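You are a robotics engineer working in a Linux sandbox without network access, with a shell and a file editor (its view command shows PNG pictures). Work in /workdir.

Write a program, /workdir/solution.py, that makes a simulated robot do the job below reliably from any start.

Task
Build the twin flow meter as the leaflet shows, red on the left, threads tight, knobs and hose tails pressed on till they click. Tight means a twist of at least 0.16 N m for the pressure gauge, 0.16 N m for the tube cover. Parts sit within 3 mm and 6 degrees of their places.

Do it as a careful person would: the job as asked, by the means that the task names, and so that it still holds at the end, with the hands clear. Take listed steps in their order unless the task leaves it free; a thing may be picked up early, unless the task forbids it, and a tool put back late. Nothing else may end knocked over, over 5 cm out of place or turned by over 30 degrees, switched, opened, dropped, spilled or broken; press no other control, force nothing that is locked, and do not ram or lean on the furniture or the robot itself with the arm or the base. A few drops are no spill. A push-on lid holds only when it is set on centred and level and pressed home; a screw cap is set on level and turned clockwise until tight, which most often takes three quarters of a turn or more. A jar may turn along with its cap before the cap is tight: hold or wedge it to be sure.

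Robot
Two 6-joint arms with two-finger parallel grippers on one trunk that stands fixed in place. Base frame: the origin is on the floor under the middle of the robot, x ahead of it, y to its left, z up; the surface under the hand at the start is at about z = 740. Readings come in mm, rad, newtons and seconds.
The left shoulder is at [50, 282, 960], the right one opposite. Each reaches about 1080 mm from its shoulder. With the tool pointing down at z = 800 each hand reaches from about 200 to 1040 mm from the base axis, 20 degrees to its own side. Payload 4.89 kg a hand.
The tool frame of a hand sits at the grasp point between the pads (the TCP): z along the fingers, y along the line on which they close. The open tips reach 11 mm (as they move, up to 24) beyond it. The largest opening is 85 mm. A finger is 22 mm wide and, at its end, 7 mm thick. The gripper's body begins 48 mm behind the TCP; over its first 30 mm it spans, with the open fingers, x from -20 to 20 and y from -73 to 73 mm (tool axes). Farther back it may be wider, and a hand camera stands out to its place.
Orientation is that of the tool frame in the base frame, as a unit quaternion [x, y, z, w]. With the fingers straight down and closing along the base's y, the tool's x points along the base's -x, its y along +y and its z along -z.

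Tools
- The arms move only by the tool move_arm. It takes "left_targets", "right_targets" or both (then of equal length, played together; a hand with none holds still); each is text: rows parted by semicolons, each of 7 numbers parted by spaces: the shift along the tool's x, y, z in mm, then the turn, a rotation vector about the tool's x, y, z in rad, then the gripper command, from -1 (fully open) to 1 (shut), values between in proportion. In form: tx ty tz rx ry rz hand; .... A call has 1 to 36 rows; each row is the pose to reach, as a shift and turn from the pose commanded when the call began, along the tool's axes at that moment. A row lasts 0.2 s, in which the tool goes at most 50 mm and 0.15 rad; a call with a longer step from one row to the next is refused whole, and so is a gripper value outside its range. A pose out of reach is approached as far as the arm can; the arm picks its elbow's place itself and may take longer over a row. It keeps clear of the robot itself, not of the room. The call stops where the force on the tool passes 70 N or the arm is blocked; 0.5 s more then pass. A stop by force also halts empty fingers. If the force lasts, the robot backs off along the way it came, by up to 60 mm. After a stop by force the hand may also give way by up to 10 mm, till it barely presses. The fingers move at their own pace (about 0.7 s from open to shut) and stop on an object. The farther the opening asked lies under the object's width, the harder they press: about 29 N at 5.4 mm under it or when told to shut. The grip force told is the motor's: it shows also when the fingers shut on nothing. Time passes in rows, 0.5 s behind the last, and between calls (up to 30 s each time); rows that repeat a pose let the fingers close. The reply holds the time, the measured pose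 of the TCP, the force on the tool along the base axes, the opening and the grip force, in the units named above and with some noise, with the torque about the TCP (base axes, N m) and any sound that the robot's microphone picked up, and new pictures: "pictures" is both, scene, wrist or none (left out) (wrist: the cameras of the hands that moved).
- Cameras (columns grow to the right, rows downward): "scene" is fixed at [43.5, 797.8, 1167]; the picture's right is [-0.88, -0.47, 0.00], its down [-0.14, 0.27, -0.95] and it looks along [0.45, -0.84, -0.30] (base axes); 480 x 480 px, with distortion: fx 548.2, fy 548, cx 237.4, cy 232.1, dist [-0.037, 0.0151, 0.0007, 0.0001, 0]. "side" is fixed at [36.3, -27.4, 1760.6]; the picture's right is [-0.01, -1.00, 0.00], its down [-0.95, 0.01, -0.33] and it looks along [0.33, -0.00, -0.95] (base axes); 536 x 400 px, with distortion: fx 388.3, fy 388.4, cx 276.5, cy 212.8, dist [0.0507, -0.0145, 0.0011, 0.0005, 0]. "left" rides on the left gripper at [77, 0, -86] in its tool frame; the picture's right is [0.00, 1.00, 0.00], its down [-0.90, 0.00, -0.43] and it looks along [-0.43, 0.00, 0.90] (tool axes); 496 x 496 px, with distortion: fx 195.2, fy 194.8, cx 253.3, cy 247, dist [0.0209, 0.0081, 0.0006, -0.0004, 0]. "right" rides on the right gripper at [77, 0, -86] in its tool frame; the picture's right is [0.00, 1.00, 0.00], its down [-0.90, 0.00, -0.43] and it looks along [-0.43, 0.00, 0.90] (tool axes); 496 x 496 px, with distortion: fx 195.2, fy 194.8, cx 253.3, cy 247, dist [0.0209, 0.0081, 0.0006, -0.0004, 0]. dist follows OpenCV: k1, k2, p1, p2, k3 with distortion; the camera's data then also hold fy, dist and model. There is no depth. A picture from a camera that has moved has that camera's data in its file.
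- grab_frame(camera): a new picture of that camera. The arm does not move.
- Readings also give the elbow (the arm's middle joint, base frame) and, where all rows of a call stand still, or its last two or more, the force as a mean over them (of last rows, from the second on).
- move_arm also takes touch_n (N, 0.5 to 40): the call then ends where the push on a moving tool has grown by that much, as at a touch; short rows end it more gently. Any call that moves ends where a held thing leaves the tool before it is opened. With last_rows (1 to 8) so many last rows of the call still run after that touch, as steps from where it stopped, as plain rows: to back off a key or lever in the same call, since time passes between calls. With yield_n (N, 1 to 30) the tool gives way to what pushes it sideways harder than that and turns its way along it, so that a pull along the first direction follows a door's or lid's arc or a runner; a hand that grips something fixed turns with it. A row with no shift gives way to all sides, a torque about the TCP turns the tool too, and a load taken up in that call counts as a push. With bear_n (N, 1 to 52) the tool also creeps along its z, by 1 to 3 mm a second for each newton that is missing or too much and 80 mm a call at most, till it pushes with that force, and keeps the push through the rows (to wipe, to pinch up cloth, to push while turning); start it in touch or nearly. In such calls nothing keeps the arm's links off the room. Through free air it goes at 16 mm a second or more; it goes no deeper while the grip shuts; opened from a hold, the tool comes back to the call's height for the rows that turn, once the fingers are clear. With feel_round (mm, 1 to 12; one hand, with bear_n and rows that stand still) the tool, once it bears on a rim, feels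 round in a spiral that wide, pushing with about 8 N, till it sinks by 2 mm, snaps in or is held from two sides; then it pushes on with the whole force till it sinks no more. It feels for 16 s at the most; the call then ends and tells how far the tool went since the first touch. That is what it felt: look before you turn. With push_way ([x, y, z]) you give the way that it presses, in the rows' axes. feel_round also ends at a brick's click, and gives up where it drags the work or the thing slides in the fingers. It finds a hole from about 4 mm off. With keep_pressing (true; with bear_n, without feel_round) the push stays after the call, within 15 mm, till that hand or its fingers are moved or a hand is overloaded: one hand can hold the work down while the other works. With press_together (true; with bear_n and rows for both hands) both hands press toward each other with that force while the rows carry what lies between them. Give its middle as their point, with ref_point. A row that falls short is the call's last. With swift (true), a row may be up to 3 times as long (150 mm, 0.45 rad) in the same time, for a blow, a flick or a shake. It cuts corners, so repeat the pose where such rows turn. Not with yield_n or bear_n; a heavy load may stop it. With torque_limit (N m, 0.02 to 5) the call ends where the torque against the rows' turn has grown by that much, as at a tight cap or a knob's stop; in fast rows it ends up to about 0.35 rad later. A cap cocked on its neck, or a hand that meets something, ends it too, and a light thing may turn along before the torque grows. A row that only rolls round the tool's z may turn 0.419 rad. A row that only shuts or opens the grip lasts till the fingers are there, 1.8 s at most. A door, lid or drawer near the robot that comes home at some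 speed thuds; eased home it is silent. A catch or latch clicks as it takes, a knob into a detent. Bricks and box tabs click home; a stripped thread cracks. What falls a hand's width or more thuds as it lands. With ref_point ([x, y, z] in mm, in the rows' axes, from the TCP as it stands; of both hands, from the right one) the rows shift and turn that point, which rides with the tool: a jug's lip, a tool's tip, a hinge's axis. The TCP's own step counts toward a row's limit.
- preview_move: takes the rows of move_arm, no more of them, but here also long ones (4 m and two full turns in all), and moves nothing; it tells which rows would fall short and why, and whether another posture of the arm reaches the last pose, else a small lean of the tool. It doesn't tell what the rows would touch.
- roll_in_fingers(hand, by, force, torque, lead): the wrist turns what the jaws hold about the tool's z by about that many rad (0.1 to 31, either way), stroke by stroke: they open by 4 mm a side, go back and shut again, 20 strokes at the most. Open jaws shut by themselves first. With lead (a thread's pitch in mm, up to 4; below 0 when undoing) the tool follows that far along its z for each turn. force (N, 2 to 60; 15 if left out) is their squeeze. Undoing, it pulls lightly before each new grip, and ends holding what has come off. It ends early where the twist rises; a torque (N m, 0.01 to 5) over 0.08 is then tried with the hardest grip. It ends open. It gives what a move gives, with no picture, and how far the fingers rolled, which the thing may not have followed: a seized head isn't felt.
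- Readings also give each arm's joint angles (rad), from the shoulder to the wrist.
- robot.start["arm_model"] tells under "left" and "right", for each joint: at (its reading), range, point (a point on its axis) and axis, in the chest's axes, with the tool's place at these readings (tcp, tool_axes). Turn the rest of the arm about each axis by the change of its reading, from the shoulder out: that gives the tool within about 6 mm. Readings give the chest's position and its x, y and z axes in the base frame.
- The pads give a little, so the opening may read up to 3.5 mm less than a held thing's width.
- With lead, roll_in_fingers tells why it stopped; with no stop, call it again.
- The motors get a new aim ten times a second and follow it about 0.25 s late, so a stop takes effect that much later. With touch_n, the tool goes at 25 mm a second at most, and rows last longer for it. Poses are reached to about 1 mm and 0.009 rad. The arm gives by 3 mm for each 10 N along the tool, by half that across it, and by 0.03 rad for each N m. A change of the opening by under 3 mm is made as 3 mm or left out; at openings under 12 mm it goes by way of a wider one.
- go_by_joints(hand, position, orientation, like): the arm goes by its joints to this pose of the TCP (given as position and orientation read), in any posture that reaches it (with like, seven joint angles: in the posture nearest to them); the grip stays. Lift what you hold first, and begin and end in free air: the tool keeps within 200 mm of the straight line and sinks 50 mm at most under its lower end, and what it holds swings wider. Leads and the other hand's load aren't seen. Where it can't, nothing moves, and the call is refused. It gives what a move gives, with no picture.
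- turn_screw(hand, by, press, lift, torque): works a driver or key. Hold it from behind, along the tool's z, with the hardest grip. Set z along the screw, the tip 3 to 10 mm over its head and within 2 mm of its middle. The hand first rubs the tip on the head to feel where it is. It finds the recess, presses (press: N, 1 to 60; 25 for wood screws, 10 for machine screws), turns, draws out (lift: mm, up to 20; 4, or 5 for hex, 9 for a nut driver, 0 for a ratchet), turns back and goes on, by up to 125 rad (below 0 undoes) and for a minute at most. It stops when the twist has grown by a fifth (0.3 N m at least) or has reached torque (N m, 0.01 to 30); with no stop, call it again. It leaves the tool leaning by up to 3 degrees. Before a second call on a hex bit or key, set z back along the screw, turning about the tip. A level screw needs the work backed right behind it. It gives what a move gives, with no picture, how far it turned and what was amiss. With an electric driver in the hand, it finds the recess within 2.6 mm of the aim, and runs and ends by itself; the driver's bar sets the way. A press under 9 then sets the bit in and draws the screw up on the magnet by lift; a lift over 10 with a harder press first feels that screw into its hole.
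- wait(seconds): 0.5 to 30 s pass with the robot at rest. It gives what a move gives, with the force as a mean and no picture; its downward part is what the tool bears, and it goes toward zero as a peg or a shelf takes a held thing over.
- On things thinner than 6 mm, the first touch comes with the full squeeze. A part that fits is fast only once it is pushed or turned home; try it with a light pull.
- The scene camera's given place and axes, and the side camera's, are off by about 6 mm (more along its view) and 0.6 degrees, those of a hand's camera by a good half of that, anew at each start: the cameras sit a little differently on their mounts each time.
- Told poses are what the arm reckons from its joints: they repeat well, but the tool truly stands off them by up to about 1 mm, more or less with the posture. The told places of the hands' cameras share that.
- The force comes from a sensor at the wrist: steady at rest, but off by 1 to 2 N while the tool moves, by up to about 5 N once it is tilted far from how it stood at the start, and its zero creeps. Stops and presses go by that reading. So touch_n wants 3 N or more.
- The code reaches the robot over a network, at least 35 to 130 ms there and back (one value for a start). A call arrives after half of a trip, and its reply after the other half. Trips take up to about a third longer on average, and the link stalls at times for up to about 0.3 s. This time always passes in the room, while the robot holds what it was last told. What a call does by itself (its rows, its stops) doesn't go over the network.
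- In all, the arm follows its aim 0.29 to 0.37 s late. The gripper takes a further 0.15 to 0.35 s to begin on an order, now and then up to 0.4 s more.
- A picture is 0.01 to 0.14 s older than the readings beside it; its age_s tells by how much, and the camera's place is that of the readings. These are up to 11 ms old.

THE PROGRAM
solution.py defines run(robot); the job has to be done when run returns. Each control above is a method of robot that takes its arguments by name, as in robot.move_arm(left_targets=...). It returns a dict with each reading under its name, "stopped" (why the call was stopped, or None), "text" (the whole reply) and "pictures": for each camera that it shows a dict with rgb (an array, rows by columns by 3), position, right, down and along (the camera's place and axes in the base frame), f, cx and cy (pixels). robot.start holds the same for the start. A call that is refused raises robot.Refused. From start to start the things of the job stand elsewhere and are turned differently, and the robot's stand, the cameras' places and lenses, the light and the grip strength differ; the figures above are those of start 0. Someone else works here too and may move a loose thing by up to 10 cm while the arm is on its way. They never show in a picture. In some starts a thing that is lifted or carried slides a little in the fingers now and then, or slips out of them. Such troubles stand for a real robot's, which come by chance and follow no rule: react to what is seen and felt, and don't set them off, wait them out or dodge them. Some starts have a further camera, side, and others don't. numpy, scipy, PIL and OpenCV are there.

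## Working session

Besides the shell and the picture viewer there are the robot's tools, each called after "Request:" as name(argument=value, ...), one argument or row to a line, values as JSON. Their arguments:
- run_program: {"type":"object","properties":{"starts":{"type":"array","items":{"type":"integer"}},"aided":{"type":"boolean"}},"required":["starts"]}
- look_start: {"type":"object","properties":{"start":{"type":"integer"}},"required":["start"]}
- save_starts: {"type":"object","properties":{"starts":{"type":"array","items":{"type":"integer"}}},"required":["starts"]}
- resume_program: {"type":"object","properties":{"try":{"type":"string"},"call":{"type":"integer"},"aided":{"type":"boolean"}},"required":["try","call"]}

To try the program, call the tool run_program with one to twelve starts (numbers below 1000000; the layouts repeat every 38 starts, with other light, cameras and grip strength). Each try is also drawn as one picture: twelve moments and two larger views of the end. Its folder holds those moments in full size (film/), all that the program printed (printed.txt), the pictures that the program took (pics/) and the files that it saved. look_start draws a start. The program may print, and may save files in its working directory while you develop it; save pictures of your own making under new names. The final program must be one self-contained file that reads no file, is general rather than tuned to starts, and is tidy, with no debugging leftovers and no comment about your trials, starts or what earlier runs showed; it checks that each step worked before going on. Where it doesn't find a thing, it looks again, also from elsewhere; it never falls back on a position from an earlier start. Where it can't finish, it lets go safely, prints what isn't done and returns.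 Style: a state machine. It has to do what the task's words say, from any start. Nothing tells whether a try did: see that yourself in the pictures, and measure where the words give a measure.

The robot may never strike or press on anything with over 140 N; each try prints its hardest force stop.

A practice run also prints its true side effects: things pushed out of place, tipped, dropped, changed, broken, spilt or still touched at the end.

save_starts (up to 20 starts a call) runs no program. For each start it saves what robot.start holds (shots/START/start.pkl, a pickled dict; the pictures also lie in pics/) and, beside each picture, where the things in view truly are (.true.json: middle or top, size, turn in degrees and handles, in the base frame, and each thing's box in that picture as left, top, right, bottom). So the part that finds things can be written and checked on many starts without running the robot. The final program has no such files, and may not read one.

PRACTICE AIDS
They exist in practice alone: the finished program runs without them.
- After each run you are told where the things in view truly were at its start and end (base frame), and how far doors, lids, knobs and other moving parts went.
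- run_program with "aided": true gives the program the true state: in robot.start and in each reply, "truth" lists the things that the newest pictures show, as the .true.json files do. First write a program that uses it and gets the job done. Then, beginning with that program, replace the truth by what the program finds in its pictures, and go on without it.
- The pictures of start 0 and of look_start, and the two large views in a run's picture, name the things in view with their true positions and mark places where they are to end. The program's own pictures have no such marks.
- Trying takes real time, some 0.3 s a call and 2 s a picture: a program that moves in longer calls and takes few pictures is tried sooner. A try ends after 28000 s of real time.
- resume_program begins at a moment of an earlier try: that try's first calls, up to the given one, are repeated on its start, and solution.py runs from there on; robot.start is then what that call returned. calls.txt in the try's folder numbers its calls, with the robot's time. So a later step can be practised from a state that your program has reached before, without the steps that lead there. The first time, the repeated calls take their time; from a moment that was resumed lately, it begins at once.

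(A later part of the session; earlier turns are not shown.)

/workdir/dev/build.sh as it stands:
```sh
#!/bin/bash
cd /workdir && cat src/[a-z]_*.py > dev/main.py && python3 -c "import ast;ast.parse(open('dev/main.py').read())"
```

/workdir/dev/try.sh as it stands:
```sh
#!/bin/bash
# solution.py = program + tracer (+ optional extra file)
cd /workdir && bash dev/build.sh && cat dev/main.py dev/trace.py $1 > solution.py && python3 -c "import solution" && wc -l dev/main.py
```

```bash
cd /workdir; sed -n 1,330p src/h_job.py
```

```text
# --------------------------------------------------------------------------
# The job
# --------------------------------------------------------------------------

TABLE_HEIGHT = 740.0
OVERVIEWS = [(430, 0, 1050), (560, 0, 1050), (430, 150, 1000), (430, -150, 1000)]
SURVEYS = [((45, 195), (180, 60, -60, -180)), ((15, 105, 180), (130, 20, -90, -200)), ((70, 160), (220, 110, 0, -140))]
MOST_TROUBLES = 10       # for one step
MOST_MISSES = 5          # of a seat, before the part is put down and taken anew
EASY_GRASP = 70.0        # cost above which it may pay to clear the way first
TOUCH = 4.0
PRESSES = (26.0, 36.0)
TIGHT = 0.25             # N m
THREAD_LEAD = 0.21       # mm for each rad
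LEAST_TURN = 14.0        # before which a thread cannot be home


class State(Enum):
    FIND_BLOCK = auto()
    SURVEY = auto()
    CALIBRATE = auto()
    MAP = auto()
    CHOOSE = auto()
    INSPECT = auto()
    PICK = auto()
    HAND_OVER = auto()
    SET_DOWN = auto()
    SEAT = auto()
    PRESS = auto()
    SCREW = auto()
    RELEASE = auto()
    CHECK = auto()
    PUSH = auto()
    REGRASP = auto()
    RECOVER = auto()
    GIVE_UP = auto()
    FINISH = auto()
    DONE = auto()


AFTER_PICK = {Purpose.SEAT: State.SEAT, Purpose.PASS_ON: State.HAND_OVER, Purpose.MOVE: State.SET_DOWN}
AFTER_SEAT = {Fastening.PRESS: State.PRESS, Fastening.SCREW: State.SCREW,
              Fastening.STAND: State.RELEASE, Fastening.DROP: State.RELEASE}


class Offer(NamedTuple):
    cost: float
    part: Part
    hand: Hand


@dataclass
class Progress:
    """How the present step stands."""
    troubles: int = 0
    cleared: int = 0         # parts that were taken out of the way
    misses: int = 0          # of the seat, with the present grasp
    shunned: tuple = ()      # hands and orientations that failed
    entered: bool = False
    fastened: bool = False
    clicks: int = 0
    turned: float = 0


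class Job:
    """The state machine. Each state is the method of its name, which gives the next state or raises Trouble."""

    def __init__(self, robot):
        self.arms = Arms(robot)
        self.steps = list(STEPS)
        self.progress = Progress()
        self.bench = self.middle = self.hand = self.part = self.grasp = None
        self.views, self.surveys, self.lost = [], 0, True

    @property
    def step(self):
        return self.steps[0]

    def run(self):
        state = State.FIND_BLOCK
        while state is not State.DONE:
            try:
                state = getattr(self, state.name.lower())()
            except Trouble as trouble:
                print(f"{state.name.lower()}: {trouble}")
                self.progress.troubles += 1
                self.lost |= isinstance(trouble, Lost)
                if state in (State.INSPECT, State.PICK) and self.grasp:
                    self.shun(self.hand, self.grasp)
                if state in (State.GIVE_UP, State.FINISH):
                    state = State.FINISH if state is State.GIVE_UP else State.DONE
                else:
                    state = State.RECOVER if self.progress.troubles <= MOST_TROUBLES else State.GIVE_UP
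        print("Not done: " + ", ".join(map(str, self.steps)) if self.steps else "The flow meter is built.")

    # ---- getting about

    def floor(self):
        return self.bench.transit_floor() if self.bench else TABLE_HEIGHT + MAT_HEIGHT + TALLEST_NEIGHBOUR + 20

    def send(self, goals, gap=None):
        self.arms.travel({hand: self.arms.route(hand, goal, self.floor(), gap) for hand, goal in goals.items()})

    def look_with_both(self, place):
        hands = sorted(self.arms.hands, key=lambda hand: hand.pose.place[1] * hand.side)
        self.send({hand: Pose(place + 150 * hand.side * LEFT, downward()) for hand in hands},
                  None if self.carrier() else FULLY_OPEN)
        return [self.arms.look(hand) for hand in hands]

    def carrier(self):
        return next((hand for hand in self.arms.hands if hand.load), None)

    def parks(self, idle, place):
        """Where an idle hand may wait while the other one works at a place: out to the side, or far ahead."""
        aside = np.array([self.middle[0] + 130, 600 * idle.side, 1000])
        ahead = np.array([min(self.middle[0] + 290, 620), 246 * idle.side, 1074])
        near_base = norm((place * idle.mirror - ARM_BASE)[:2]) < 340
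        return [aside] * (not near_base) + [ahead] * bool(near_base or norm((place - ahead)[:2]) > 280)

    def make_way(self, hand, place):
        idle = self.arms.other(hand)
        parks = self.parks(idle, place)
        if all(norm(park - idle.pose.place) > 20 for park in parks):
            if all(norm(park - parks[0]) > 0 for park in self.parks(idle, hand.pose.place)):
                between = np.array([self.middle[0], 60 * hand.side, max(hand.pose.place[2], self.floor() + 40)])
                self.send({hand: hand.rolled(between, hand.pose.axes[:, 2], hand.roll(hand.pose))})
            self.send({idle: Pose(parks[0], downward())})

    def bring(self, goal, gap=None):
        """Brings the working hand to a pose: straight if that is close by, else over the top of everything."""
        hand = self.hand
        if norm(goal.place - hand.pose.place) < 15 and angle_between(goal.axes, hand.pose.axes) < 0.3:
            self.arms.glide(hand, goal, gap)
        else:
            self.make_way(hand, goal.place)
            self.send({hand: goal}, gap)

    def reachable(self, hand, *poses):
        """Whether the robot says that the hand can get to the first pose and on to the others."""
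        path = self.arms.route(hand, poses[0], self.floor()) + [(pose, hand.gap) for pose in poses[1:]]
        return not self.arms.falls_short(hand, path)

    def rise(self, hand, distance=25):
        self.arms.glide(hand, hand.pose.shifted(UP * distance), step=12)

    def withdraw(self, hand):
        """Takes a hand slowly out from between things: an empty one backward first, and then straight up."""
        backed = hand.pose.backed(40)
        if not hand.load and hand.reaches(backed.shifted(UP * 60)) and backed.place[2] < self.floor() + 200:
            self.arms.glide(hand, backed, step=12)
        if (lift := self.floor() + hand.hang(hand.pose.axes) - hand.pose.place[2]) > 0:
            self.rise(hand, lift)

    # ---- getting to know the bench

    def find_block(self):
        height = self.bench.block.place[2] if self.bench else TABLE_HEIGHT + MAT_HEIGHT + BLOCK_HEIGHT
        for place in OVERVIEWS:
            self.views = self.look_with_both(np.array(place, float))
            fits = [search_block(view, height) for view in self.views]
            if self.bench:
                fits += [refit_block(view, block_state(self.bench.block)) for view in self.views]
            fit = max(fits, key=lambda fit: fit.quality)
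            if fit.quality > 0.55:
                if self.bench:
                    self.bench.block = block_pose(np.array([*fit.state[:2], height, fit.state[3]]))
                else:
                    self.middle = np.array([*fit.state[:2], height])
                return self.carry_on() if self.carrier() or self.progress.entered else State.SURVEY
        raise Trouble("the block is not to be seen")

    def survey(self):
        xs, ys = SURVEYS[self.surveys % len(SURVEYS)]
        self.surveys += 1
        for row, x in enumerate(xs):
            for y in ys[::(-1) ** row]:
                place = self.middle + (x, y, 160)
                if all(hand.reaches(Pose(place + 150 * hand.side * LEFT, downward())) for hand in self.arms.hands):
                    self.views += self.look_with_both(place)
        return State.MAP if self.bench else State.CALIBRATE

    def calibrate(self):
        """Each hand looks at the block from two sides and touches its top, which fixes its camera's place."""
        states = []
        for hand in self.arms.hands:
            self.hand, pair = hand, []
            for degrees in (180 - 150 * hand.side, 180):
                self.bring(Pose(self.middle + (-10, 0, 105), downward(degrees)))
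                pair.append(self.arms.look(hand))
            self.views += pair
            views = [view for view in self.views if view.hand is hand]
            fit = calibrate(hand, views, guess_mount(hand, pair, self.middle[2]), 10)
            if fit.quality < 0.7:
                raise Trouble("the views of the block disagree")
            above = Pose(block_pose(fit.state).to_base((*FLAT_SPOT, tip_length(0) + 18)), downward())
            self.arms.glide(hand, above, gap=0, step=20)
            if not self.arms.glide(hand, above.shifted(-UP * 34), step=4, touch_n=TOUCH):
                raise Trouble("the block's top was not felt")
            fit.state[2] = hand.pose.place[2] - tip_length(0)
            self.rise(hand)
            states.append(calibrate(hand, views, fit.state, 0.01).state)
        if norm(states[0] - states[1]) > 4.5:
            raise Trouble("the hands disagree on the block's place")
        block = block_pose(np.mean(states, axis=0))
        self.bench = Bench(block, find_mat(self.views, block))
        self.middle = self.bench.mat.to_base((-40, 0, BLOCK_HEIGHT))
        return State.MAP

    def map(self):
        self.bench.find_parts(self.views, [step.kind for step in self.steps])
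        self.bench.map_clutter(self.views)
        self.lost = False
        return State.CHOOSE

    def locate_block(self, view):
        """Brings the block's pose up to date from a close view."""
        start, height = block_state(self.bench.block), self.bench.block.place[2]
        fit = fit_edges([view], block_outline, start, (3, 3, 0.01, 2), (5, 3, 2, 1.5))
        if fit.quality < 0.7:
            starts = start + lattice((-8, 0, 8), (-8, 0, 8), [0]).reshape(-1, 3) @ np.eye(3, 4)
            starts = [*starts, [*search_block(view, height).state[:2], height, start[3]]]
            wide = max((refit_block(view, start) for start in starts), key=lambda fit: fit.quality)
            fit = wide if wide.quality > max(fit.quality + 0.1, 0.65) else fit
        if fit.quality < 0.5:
            raise Lost("the block is not where it was")
        self.bench.block = block_pose(fit.state)

    # ---- fetching a part

    def free_grasps(self, bench, hand, part):
        for grasp in itertools.islice(ranked_grasps(bench, hand, part), 400):
            if not any(hand is other and angle_between(grasp.pose.axes, axes) < 0.2
                       for other, axes in self.progress.shunned):
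                yield grasp

    def shun(self, hand, grasp):
        self.progress.shunned += ((hand, grasp.pose.axes),)

    def plan(self, hand, part):
        """The best grasp that the arm can get to, if there is one."""
        for grasp in itertools.islice(self.free_grasps(self.bench, hand, part), 15):
            self.make_way(hand, grasp.pose.place)
            if self.reachable(hand, grasp.pose.backed(grasp.standoff), grasp.pose):
                return grasp
            self.shun(hand, grasp)
        return None

    def offers(self, bench, parts):
        """What it costs each hand to take each of these parts, the cheapest first."""
        offers = []
        for part, hand in itertools.product(parts, self.arms.hands):
            if grasp := next(self.free_grasps(bench, hand, part), None):
                across = max(-part.middle[1] * hand.side, 0)
                offers.append(Offer(grasp.cost + 0.03 * across + 2 * (hand is not self.hand), part, hand))
        return sorted(offers, key=lambda offer: offer.cost)

    def obstacles(self, parts, cost):
        """Offers for the loose part whose removal would ease the taking of these parts most, if that pays."""
        best, least = [], cost - 15
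        for other in self.bench.loose:
            if near := [part for part in parts if other not in parts and other.distance(part.middle) < 100]:
                eased, offers = self.offers(self.bench.without(other), near), self.offers(self.bench, [other])
                if eased and offers and (total := eased[0].cost + 0.3 * offers[0].cost) < least:
                    best, least = offers, total
        return best

    def choose(self):
        """Settles on the part, the hand and the grasp for the next step, or on a part to be cleared away first."""
        if not self.steps:
            return State.FINISH
        if self.lost:
            return State.FIND_BLOCK
        parts = [part for part in self.bench.loose if part.kind is self.step.kind]
        offers = self.offers(self.bench, parts)
        cost = offers[0].cost if offers else math.inf
        if cost > EASY_GRASP and self.progress.cleared < 3:
            offers = self.obstacles(parts, cost) + offers
        for _, part, hand in offers:
            if grasp := self.plan(hand, part):
                self.part, self.hand, self.grasp = part, hand, grasp
                return State.INSPECT
        self.progress.shunned = ()
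        raise Lost(f"found no {self.step.kind.name} that can be taken")

    def inspect(self):
        """Looks at the part from both sides and from just above the grasp."""
        hand, grasp, fresh = self.hand, self.grasp, []
        axes = frame(-UP, grasp.pose.axes[:, 0])
        above = np.array([*self.part.middle[:2], self.floor() + 25])
        solids = self.bench.solids(above)
        lookouts = [Pose(above + axes @ offset, axes) for offset in
                    ((-25, 70, 0), (-25, -70, 0), (-80, 0, 0), (30, 40, 0), (30, -40, 0), (-30, 0, 0))]
        for pose in lookouts:
            if (len(fresh) < 2 and arm_strain(hand, pose) < math.inf
                    and crowding(solids, pose.to_base(hand_points(round(grasp.gap)))) < 3 and self.reachable(hand, pose)):
                self.send({hand: pose}, grasp.gap)
                fresh.append(self.arms.look(hand))
        part = self.part
        if not fresh or quality_of(fit_part(part, fresh), fresh) > 0.7 * part.kind.least_quality:
            self.send({hand: grasp.pose.backed(grasp.standoff)}, grasp.gap)
            self.part = self.bench.look_closer(part, fresh + [self.arms.look(hand)])
        if self.part in (part, None):
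            self.bench.refute(part)
            raise Lost(f"the {part.kind.name} is not where it was")
        self.grasp = self.plan(hand, self.part)
        if self.grasp and self.grasp.purpose is Purpose.PASS_ON and self.part.kind is FILTER:
            self.peer()
            self.grasp = self.plan(hand, self.part)
        return State.PICK if self.grasp else State.CHOOSE

    def peer(self):
        """Takes very close looks at a lying filter, whose foot is told from its top only by a chamfer."""
        evidence = 0
        for pose in itertools.islice(peering_poses(self.bench, self.hand, self.part.middle), 6):
            if abs(evidence) < 0.06 and self.reachable(self.hand, pose):
                self.bring(pose, 0)
                view = self.arms.look(self.hand)
                seen = fit_part(self.part, [view], (3, 3, 1), (1, 10))
                evidence += sharpness(seen, view) - sharpness(seen.flipped(), view)
        if evidence < 0:
            self.part.turn_round()

    def close_on(self, part, width):
        """Shuts the fingers, and makes sure that they hold something of that width."""
        hand = self.hand
        self.arms.grip(hand, 0)
        if not -4 < hand.width - width < 3:
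            self.arms.grip(hand, width + 10)
            raise Lost(f"the fingers did not shut on the {part.kind.name}")
        load = part.held_in(hand.pose)
```

```bash
cd /workdir; sed -n 331,649p src/h_job.py
```

```text
        if abs(load.axis[1]) < 0.7:
            axis = unit(load.axis * [1, 0, 1])
            load = Part(part.kind, load.middle * [1, 0, 1] - axis * part.kind.length / 2, axis)
        hand.load = load
        self.progress.misses = 0

    def holds(self, hand):
        return hand.load is not None and hand.width > 3

    def reach_in(self, grasp):
        """Brings the open fingers round the part; if they catch on an edge near the end, it tries to either side."""
        hand, solids, standoff = self.hand, self.bench.solids(grasp.pose.place), grasp.standoff
        beside = [grasp.pose.shifted(aside * grasp.pose.axes[:, 0]) for aside in (1.5, -1.5)]
        beside.sort(key=lambda pose: crowding(solids, pose.to_base(hand_points(round(grasp.gap)))))
        for pose in [grasp.pose] + beside:
            self.bring(pose.backed(standoff), grasp.gap)
            self.arms.glide(hand, pose, step=5, touch_n=TOUCH)
            short = norm(hand.pose.place - pose.place)
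            if short < 2.5:
                return
            if short > 12 or grasp.purpose is not Purpose.MOVE:
                break
            standoff = short + 6
        raise Trouble("the fingers met something on the way in")

    def pick(self):
        hand, grasp = self.hand, self.grasp
        self.reach_in(grasp)
        self.close_on(grasp.part, grasp.width)
        self.bench.loose.remove(self.part)
        self.rise(hand, 30)
        if not self.holds(hand):
            raise Lost(f"the {self.part.kind.name} slipped away")
        self.progress.shunned = ()
        if self.part.kind is not self.step.kind:
            self.progress.cleared += 1
            return State.SET_DOWN
        return AFTER_PICK[grasp.purpose]

    def hand_over(self):
        """Holds the part out with its top toward the other hand, which takes it from that end."""
        giver, taker = self.hand, self.arms.other(self.hand)
        down, toward = unit(-giver.side * LEFT - UP), unit(-giver.side * LEFT + UP)
        meeting = np.array([np.clip(self.middle[0] + 60, 420, 500), 0, self.floor() + 60])
        self.send({giver: Pose(meeting, frame(toward, down) @ frame(giver.load.axis, UP).T)})
        if not self.holds(giver):
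            raise Lost(f"the {giver.load.kind.name} slipped away")
        part, kind = giver.load.carried_to(giver.pose), giver.load.kind
        for tips in np.arange(kind.end_grip, kind.length - 5, 0.5):
            width = 2 * kind.radii(np.arange(tips, kind.length)).max()
            pose = Pose(part.at(tips + tip_length(width)), frame(-part.axis, -AHEAD))
            points = np.vstack([pose.to_base(hand_points(round(gap))) for gap in (width, width + 14)])
            if hand_distance(giver.pose, giver.width, points).min() > 2:
                break
        else:
            return State.SET_DOWN
        self.hand = taker
        self.send({taker: pose.backed(90)}, width + 14)
        self.arms.glide(taker, pose.backed(kind.length - tips + 6), step=25)
        if self.arms.glide(taker, pose, step=4, touch_n=TOUCH):
            if norm(taker.pose.place - pose.place) > 3.5:
                raise Trouble("the hands met on the way in")
            self.arms.glide(taker, taker.pose.backed(1))
        self.close_on(part, width)
        self.arms.grip(giver, giver.width + 12)
        giver.load = None
        self.arms.glide(giver, giver.pose.backed(70), step=20)
        return State.SEAT

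    def hover(self, targets, clearance):
        """Brings the load to some way above the best target that the arm can get to."""
        hand = self.hand
        for pose in itertools.islice(ranked_placements(self.bench, hand, targets), 15):
            self.make_way(hand, pose.place)
            if self.reachable(hand, pose.shifted(UP * clearance), pose):
                self.bring(pose.shifted(UP * clearance))
                if not self.holds(hand):
                    raise Lost(f"the {hand.load.kind.name} slipped away")
                return pose
        raise Trouble(f"found no way to put the {hand.load.kind.name} down")

    def set_down(self):
        """Puts the load on a free spot of the mat, from where it can be taken in a better way."""
        hand = self.hand
        pose = self.hover(free_spots(self.bench, hand, self.part.middle), 15)
        self.arms.glide(hand, pose.shifted(-UP * 5), step=3, touch_n=TOUCH)
        self.bench.loose.append(hand.load.carried_to(pose))
        self.let_go(hand)
        return State.CHOOSE

    def let_go(self, hand):
        self.arms.grip(hand, hand.width + 12)
        hand.load = None
        self.rise(hand, 35)

    # ---- mounting a part

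    def hover_over(self, x, y, lowest, height):
        foot = self.bench.block.to_base((x, y, lowest))
        self.hover([(0, foot, frame(UP, heading(degrees))) for degrees in range(0, 360, 15)], height - lowest)

    def foot_height(self):
        return self.bench.block.to_local(self.hand.pose.to_base(self.hand.load.foot))[2]

    def off_seat(self, hand):
        """How far to the side of the step's seat a hand holds the foot of its load."""
        return math.dist(self.bench.block.to_local(hand.pose.to_base(hand.load.foot))[:2], (self.step.x, self.step.y))

    def note_entry(self):
        self.progress.entered, self.progress.turned = True, 0
        self.progress.fastened = self.step.fastening in (Fastening.STAND, Fastening.DROP)
        self.bench.mounted.append(self.step.part(self.step.home))

    def note_absence(self):
        self.progress.entered = self.progress.fastened = False
        self.bench.mounted.pop()
        return Lost(f"the {self.step} is not in its seat")

    def move_foot(self, point, **options):
        """Stands the load upright with its foot at a point of the block's frame."""
        hand = self.hand
        axes = turn(np.cross(hand.pose.axes @ hand.load.axis, UP)) @ hand.pose.axes
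        return self.arms.glide(hand, Pose(self.bench.block.to_base(point) - axes @ hand.load.foot, axes), **options)

    def sound(self):
        """Stands the load on the block's top for a moment, which tells how far it sticks out."""
        hand = self.hand
        self.hover_over(*FLAT_SPOT, 0, 15)
        if not self.move_foot((*FLAT_SPOT, -12), step=3, touch_n=TOUCH):
            self.progress.misses = MOST_MISSES
            raise Trouble("the block's top was not felt")
        hand.load.foot = hand.load.foot - self.foot_height() * hand.pose.axes[2]

    def seat(self):
        """Lowers the load into its seat, feeling round for the way in if it lands on the rim."""
        hand, step, progress = self.hand, self.step, self.progress
        if progress.misses or (step.kind is COVER and self.grasp.purpose is Purpose.PASS_ON):
            self.sound()
        self.hover_over(step.x, step.y, step.entered, step.approach)
        progress.misses += 1
        self.locate_block(self.arms.look(hand))
        progress.clicks = self.arms.clicks
        if step.approach > step.rim + 20:
            self.move_foot((step.x, step.y, step.approach - 5))
            self.move_foot((step.x, step.y, step.rim + 10), step=5, touch_n=TOUCH)
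            self.locate_block(self.arms.look(hand))
        aim = np.array([step.x, step.y, 0]) + 1.3 * (progress.misses > 2) * heading(140 * progress.misses)
        self.move_foot(aim + UP * max(step.rim + 5, self.foot_height() - 5))
        depth, halfway = step.entered - 3 * (step.fastening is not Fastening.DROP), (step.rim + step.entered) / 2
        self.move_foot(aim + UP * depth, step=2.5, touch_n=TOUCH)
        if halfway < self.foot_height() < step.rim + 4 and step.rim < 50:
            self.move_foot(aim + UP * depth, step=2, touch_n=2 * TOUCH)
            if self.foot_height() > halfway:
                self.arms.play({hand: [(hand.pose, 0)] * 2}, bear_n=8, feel_round=4, push_way=list(-hand.pose.axes[2]))
        if not self.holds(hand):
            raise Lost(f"the {step} slipped away")
        if self.foot_height() > halfway:
            raise Trouble(f"the {step} did not go in")
        self.note_entry()
        if step.fastening is Fastening.SCREW and (self.off_seat(hand) > 2 or degrees_between(hand.pose.axes[:, 2], -UP) > 3):
            return State.RELEASE
        return AFTER_SEAT[step.fastening]

    def press(self):
        for force in PRESSES:
            if self.arms.clicks == self.progress.clicks:
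                self.arms.glide(self.hand, self.hand.pose.shifted(-UP * 28), step=2, touch_n=force)
        self.progress.fastened = self.arms.clicks > self.progress.clicks
        return State.RELEASE

    def feel_top(self):
        """Touches the step's part with shut fingers; gives how far it stands above its home."""
        hand, step = self.hand, self.step
        home = hand.rolled(self.bench.block.to_base((step.x, step.y, step.home + step.kind.length + tip_length(0))), -UP, 0)
        self.bring(home.backed(25), 0)
        if not self.arms.glide(hand, home.shifted(-UP * 5), step=3, touch_n=TOUCH):
            raise self.note_absence()
        return hand.pose.place[2] - home.place[2]

    def push(self):
        """Pushes on the top of a part that has given no click. If it gives none again, it must be home already."""
        hand, clicks = self.hand, self.arms.clicks
        proud = self.feel_top()
        self.arms.glide(hand, hand.pose.shifted(-UP * 28), step=2, touch_n=PRESSES[-1])
        self.progress.fastened = self.arms.clicks > clicks or proud < 1.5
        self.rise(hand, 35)
        return State.CHECK

    def over_thread(self):
        """The step's part where its thread has it, the pose that holds it with the wrist wound back, and its width."""
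        step, kind = self.step, self.step.kind
        part = step.part(max(step.entered - THREAD_LEAD * self.progress.turned, step.home)).carried_to(self.bench.block)
        width = 2 * kind.radii(np.arange(kind.end_grip, kind.length)).max()
        place = part.at(kind.end_grip + tip_length(width))
        return part, self.hand.rolled(place, -UP, (ROLL_LIMIT - 0.05) * self.hand.side), width

    def regrasp(self):
        """Brings the open fingers down round a part that stands in its thread."""
        _, pose, width = self.over_thread()
        self.bring(pose.backed(self.step.kind.length - self.step.kind.end_grip + 12), width + 12)
        if self.arms.glide(self.hand, pose, step=5, touch_n=TOUCH):
            raise Trouble("the fingers met something on the way in")
        return State.SCREW

    def screw(self):
        """One stroke of the wrist; where the twist rises, it goes on in small steps till the part is tight."""
        hand, progress = self.hand, self.progress
        if progress.turned > 3 * LEAST_TURN:
            progress.turned = LEAST_TURN
            raise Trouble(f"the {self.step} does not get tight")
        part, pose, width = self.over_thread()
        if hand.gap == 0:
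            self.arms.grip(hand, hand.width + 10)
        self.arms.swing(hand, pose, hand.gap)
        rest_force, rest_twist = hand.force, hand.torque[2]
        self.close_on(part, width)
        progress.turned += hand.turn_in_store()
        resisted = self.arms.twist(hand, hand.turn_in_store(), THREAD_LEAD, torque_limit=0.1)
        while resisted and not (strained := norm((hand.force - rest_force)[:2]) > 9) and hand.turn_in_store() > 0.1:
            if (twist := hand.torque[2] - rest_twist) >= TIGHT:
                progress.turned -= hand.turn_in_store()
                if progress.turned < LEAST_TURN:
                    self.arms.twist(hand, -min(1.5, 2 * ROLL_LIMIT - hand.turn_in_store()))
                    raise Trouble(f"the {self.step} jams in its thread")
                progress.fastened = True
                return State.RELEASE
            self.arms.twist(hand, 0.05 if twist > 0.15 else 0.1)
        progress.turned -= hand.turn_in_store()
        return State.RELEASE if resisted and strained else State.SCREW

    def release(self):
        self.let_go(self.hand)
        return State.CHECK

    def look_at_seat(self, roll):
        """A view from aslant, or from straight above if the part is dropped into a bore."""
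        hand, step = self.hand, self.step
        seat = self.bench.block.to_base((step.x, step.y, max(step.entered + step.kind.length, 62) + 40))
        pose = hand.rolled(seat, -UP, roll)
        if step.fastening is Fastening.DROP:
            pose = pose.shifted(-CAMERA_PLACE[0] * pose.axes[:, 0])
        if norm((hand.pose.place - seat)[:2]) > 100:
            self.bring(pose, FULLY_OPEN)
        else:
            self.arms.swing(hand, pose, FULLY_OPEN)
        view = self.arms.look(hand)
        self.locate_block(view)
        return view

    def check(self):
        """Looks whether the part is in its seat and home. If in doubt, it looks from a second side, or feels."""
        step, progress = self.step, self.progress
        first = np.clip(self.hand.roll(self.hand.pose), -2, 2)
        for roll in (first, first - math.copysign(1.8, first)):
            view = self.look_at_seat(roll)
            if is_seated(step, self.bench.block, view):
                break
        else:
            if step.fastening is not Fastening.STAND or self.feel_top() > 3:
                raise self.note_absence()
            self.rise(self.hand)
        if not progress.fastened:
            progress.troubles += 1
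            if progress.troubles > MOST_TROUBLES:
                return State.GIVE_UP
            return State.PUSH if step.fastening is Fastening.PRESS else State.REGRASP
        self.steps.pop(0)
        self.progress = Progress()
        return State.CHOOSE

    # ---- trouble, and the end

    def carry_on(self):
        """The state that follows from where the step's part is: in its seat, in a hand or on the bench."""
        if self.progress.entered:
            return State.CHECK
        if not self.carrier():
            return State.CHOOSE
        self.hand = self.carrier()
        load = self.hand.load
        fits = load.kind is self.step.kind and degrees_between(load.axis, -UP) < load.kind.most_lean + 1
        return State.SEAT if fits and self.progress.misses < MOST_MISSES else State.SET_DOWN

    def recover(self):
        """Opens fingers that hold nothing or a seated part, gets the working hand clear, and goes on.

        A part that has slipped away above its seat is looked for there first.
        """
        self.arms.wait(1)
        for hand in self.arms.hands:
            if self.progress.entered or not self.holds(hand):
                if hand.load and hand.load.kind is self.step.kind and not self.progress.entered and self.off_seat(hand) < 40:
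                    self.note_entry()
                hand.load = None
                if hand.gap == 0:
                    self.arms.grip(hand, hand.width + 12)
        if self.hand:
            self.withdraw(self.hand)
        return State.FIND_BLOCK if self.lost else self.carry_on()

    def give_up(self):
        for hand in self.arms.hands:
            if self.holds(hand):
                self.hand = hand
                if self.progress.entered:
                    self.let_go(hand)
                else:
                    self.set_down()
        return State.FINISH

    def finish(self):
        """Takes both hands away."""
        for hand in self.arms.hands if self.middle is not None else ():
            self.send({hand: Pose(np.array([self.middle[0] + 130, 450 * hand.side, 1020]), downward())})
        return State.DONE


def run(robot):
    Job(robot).run()
```

```bash
cd /workdir; export OMP_NUM_THREADS=1 OPENBLAS_NUM_THREADS=1; cp -r src /tmp/src_before11; bash dev/try.sh; cat dev/lg.sh; ls runs | tail -12
```

```text
2118 dev/main.py
#!/bin/bash
# lg.sh RUN_start : log without move lines, one line per state
grep -v '^    #' /workdir/runs/$1/log.txt | sed 's/np.float64//g' | awk '/^[A-Z]/{printf "\n%s",$0; next}{printf " |%s",$0}' | sed 's/  */ /g' | cut -c1-${2:-260}
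022_start21
022_start26
022_start3
022_start6
023_start0
023_start15
023_start18
023_start19
023_start23
023_start30
023_start4
023_start7
```

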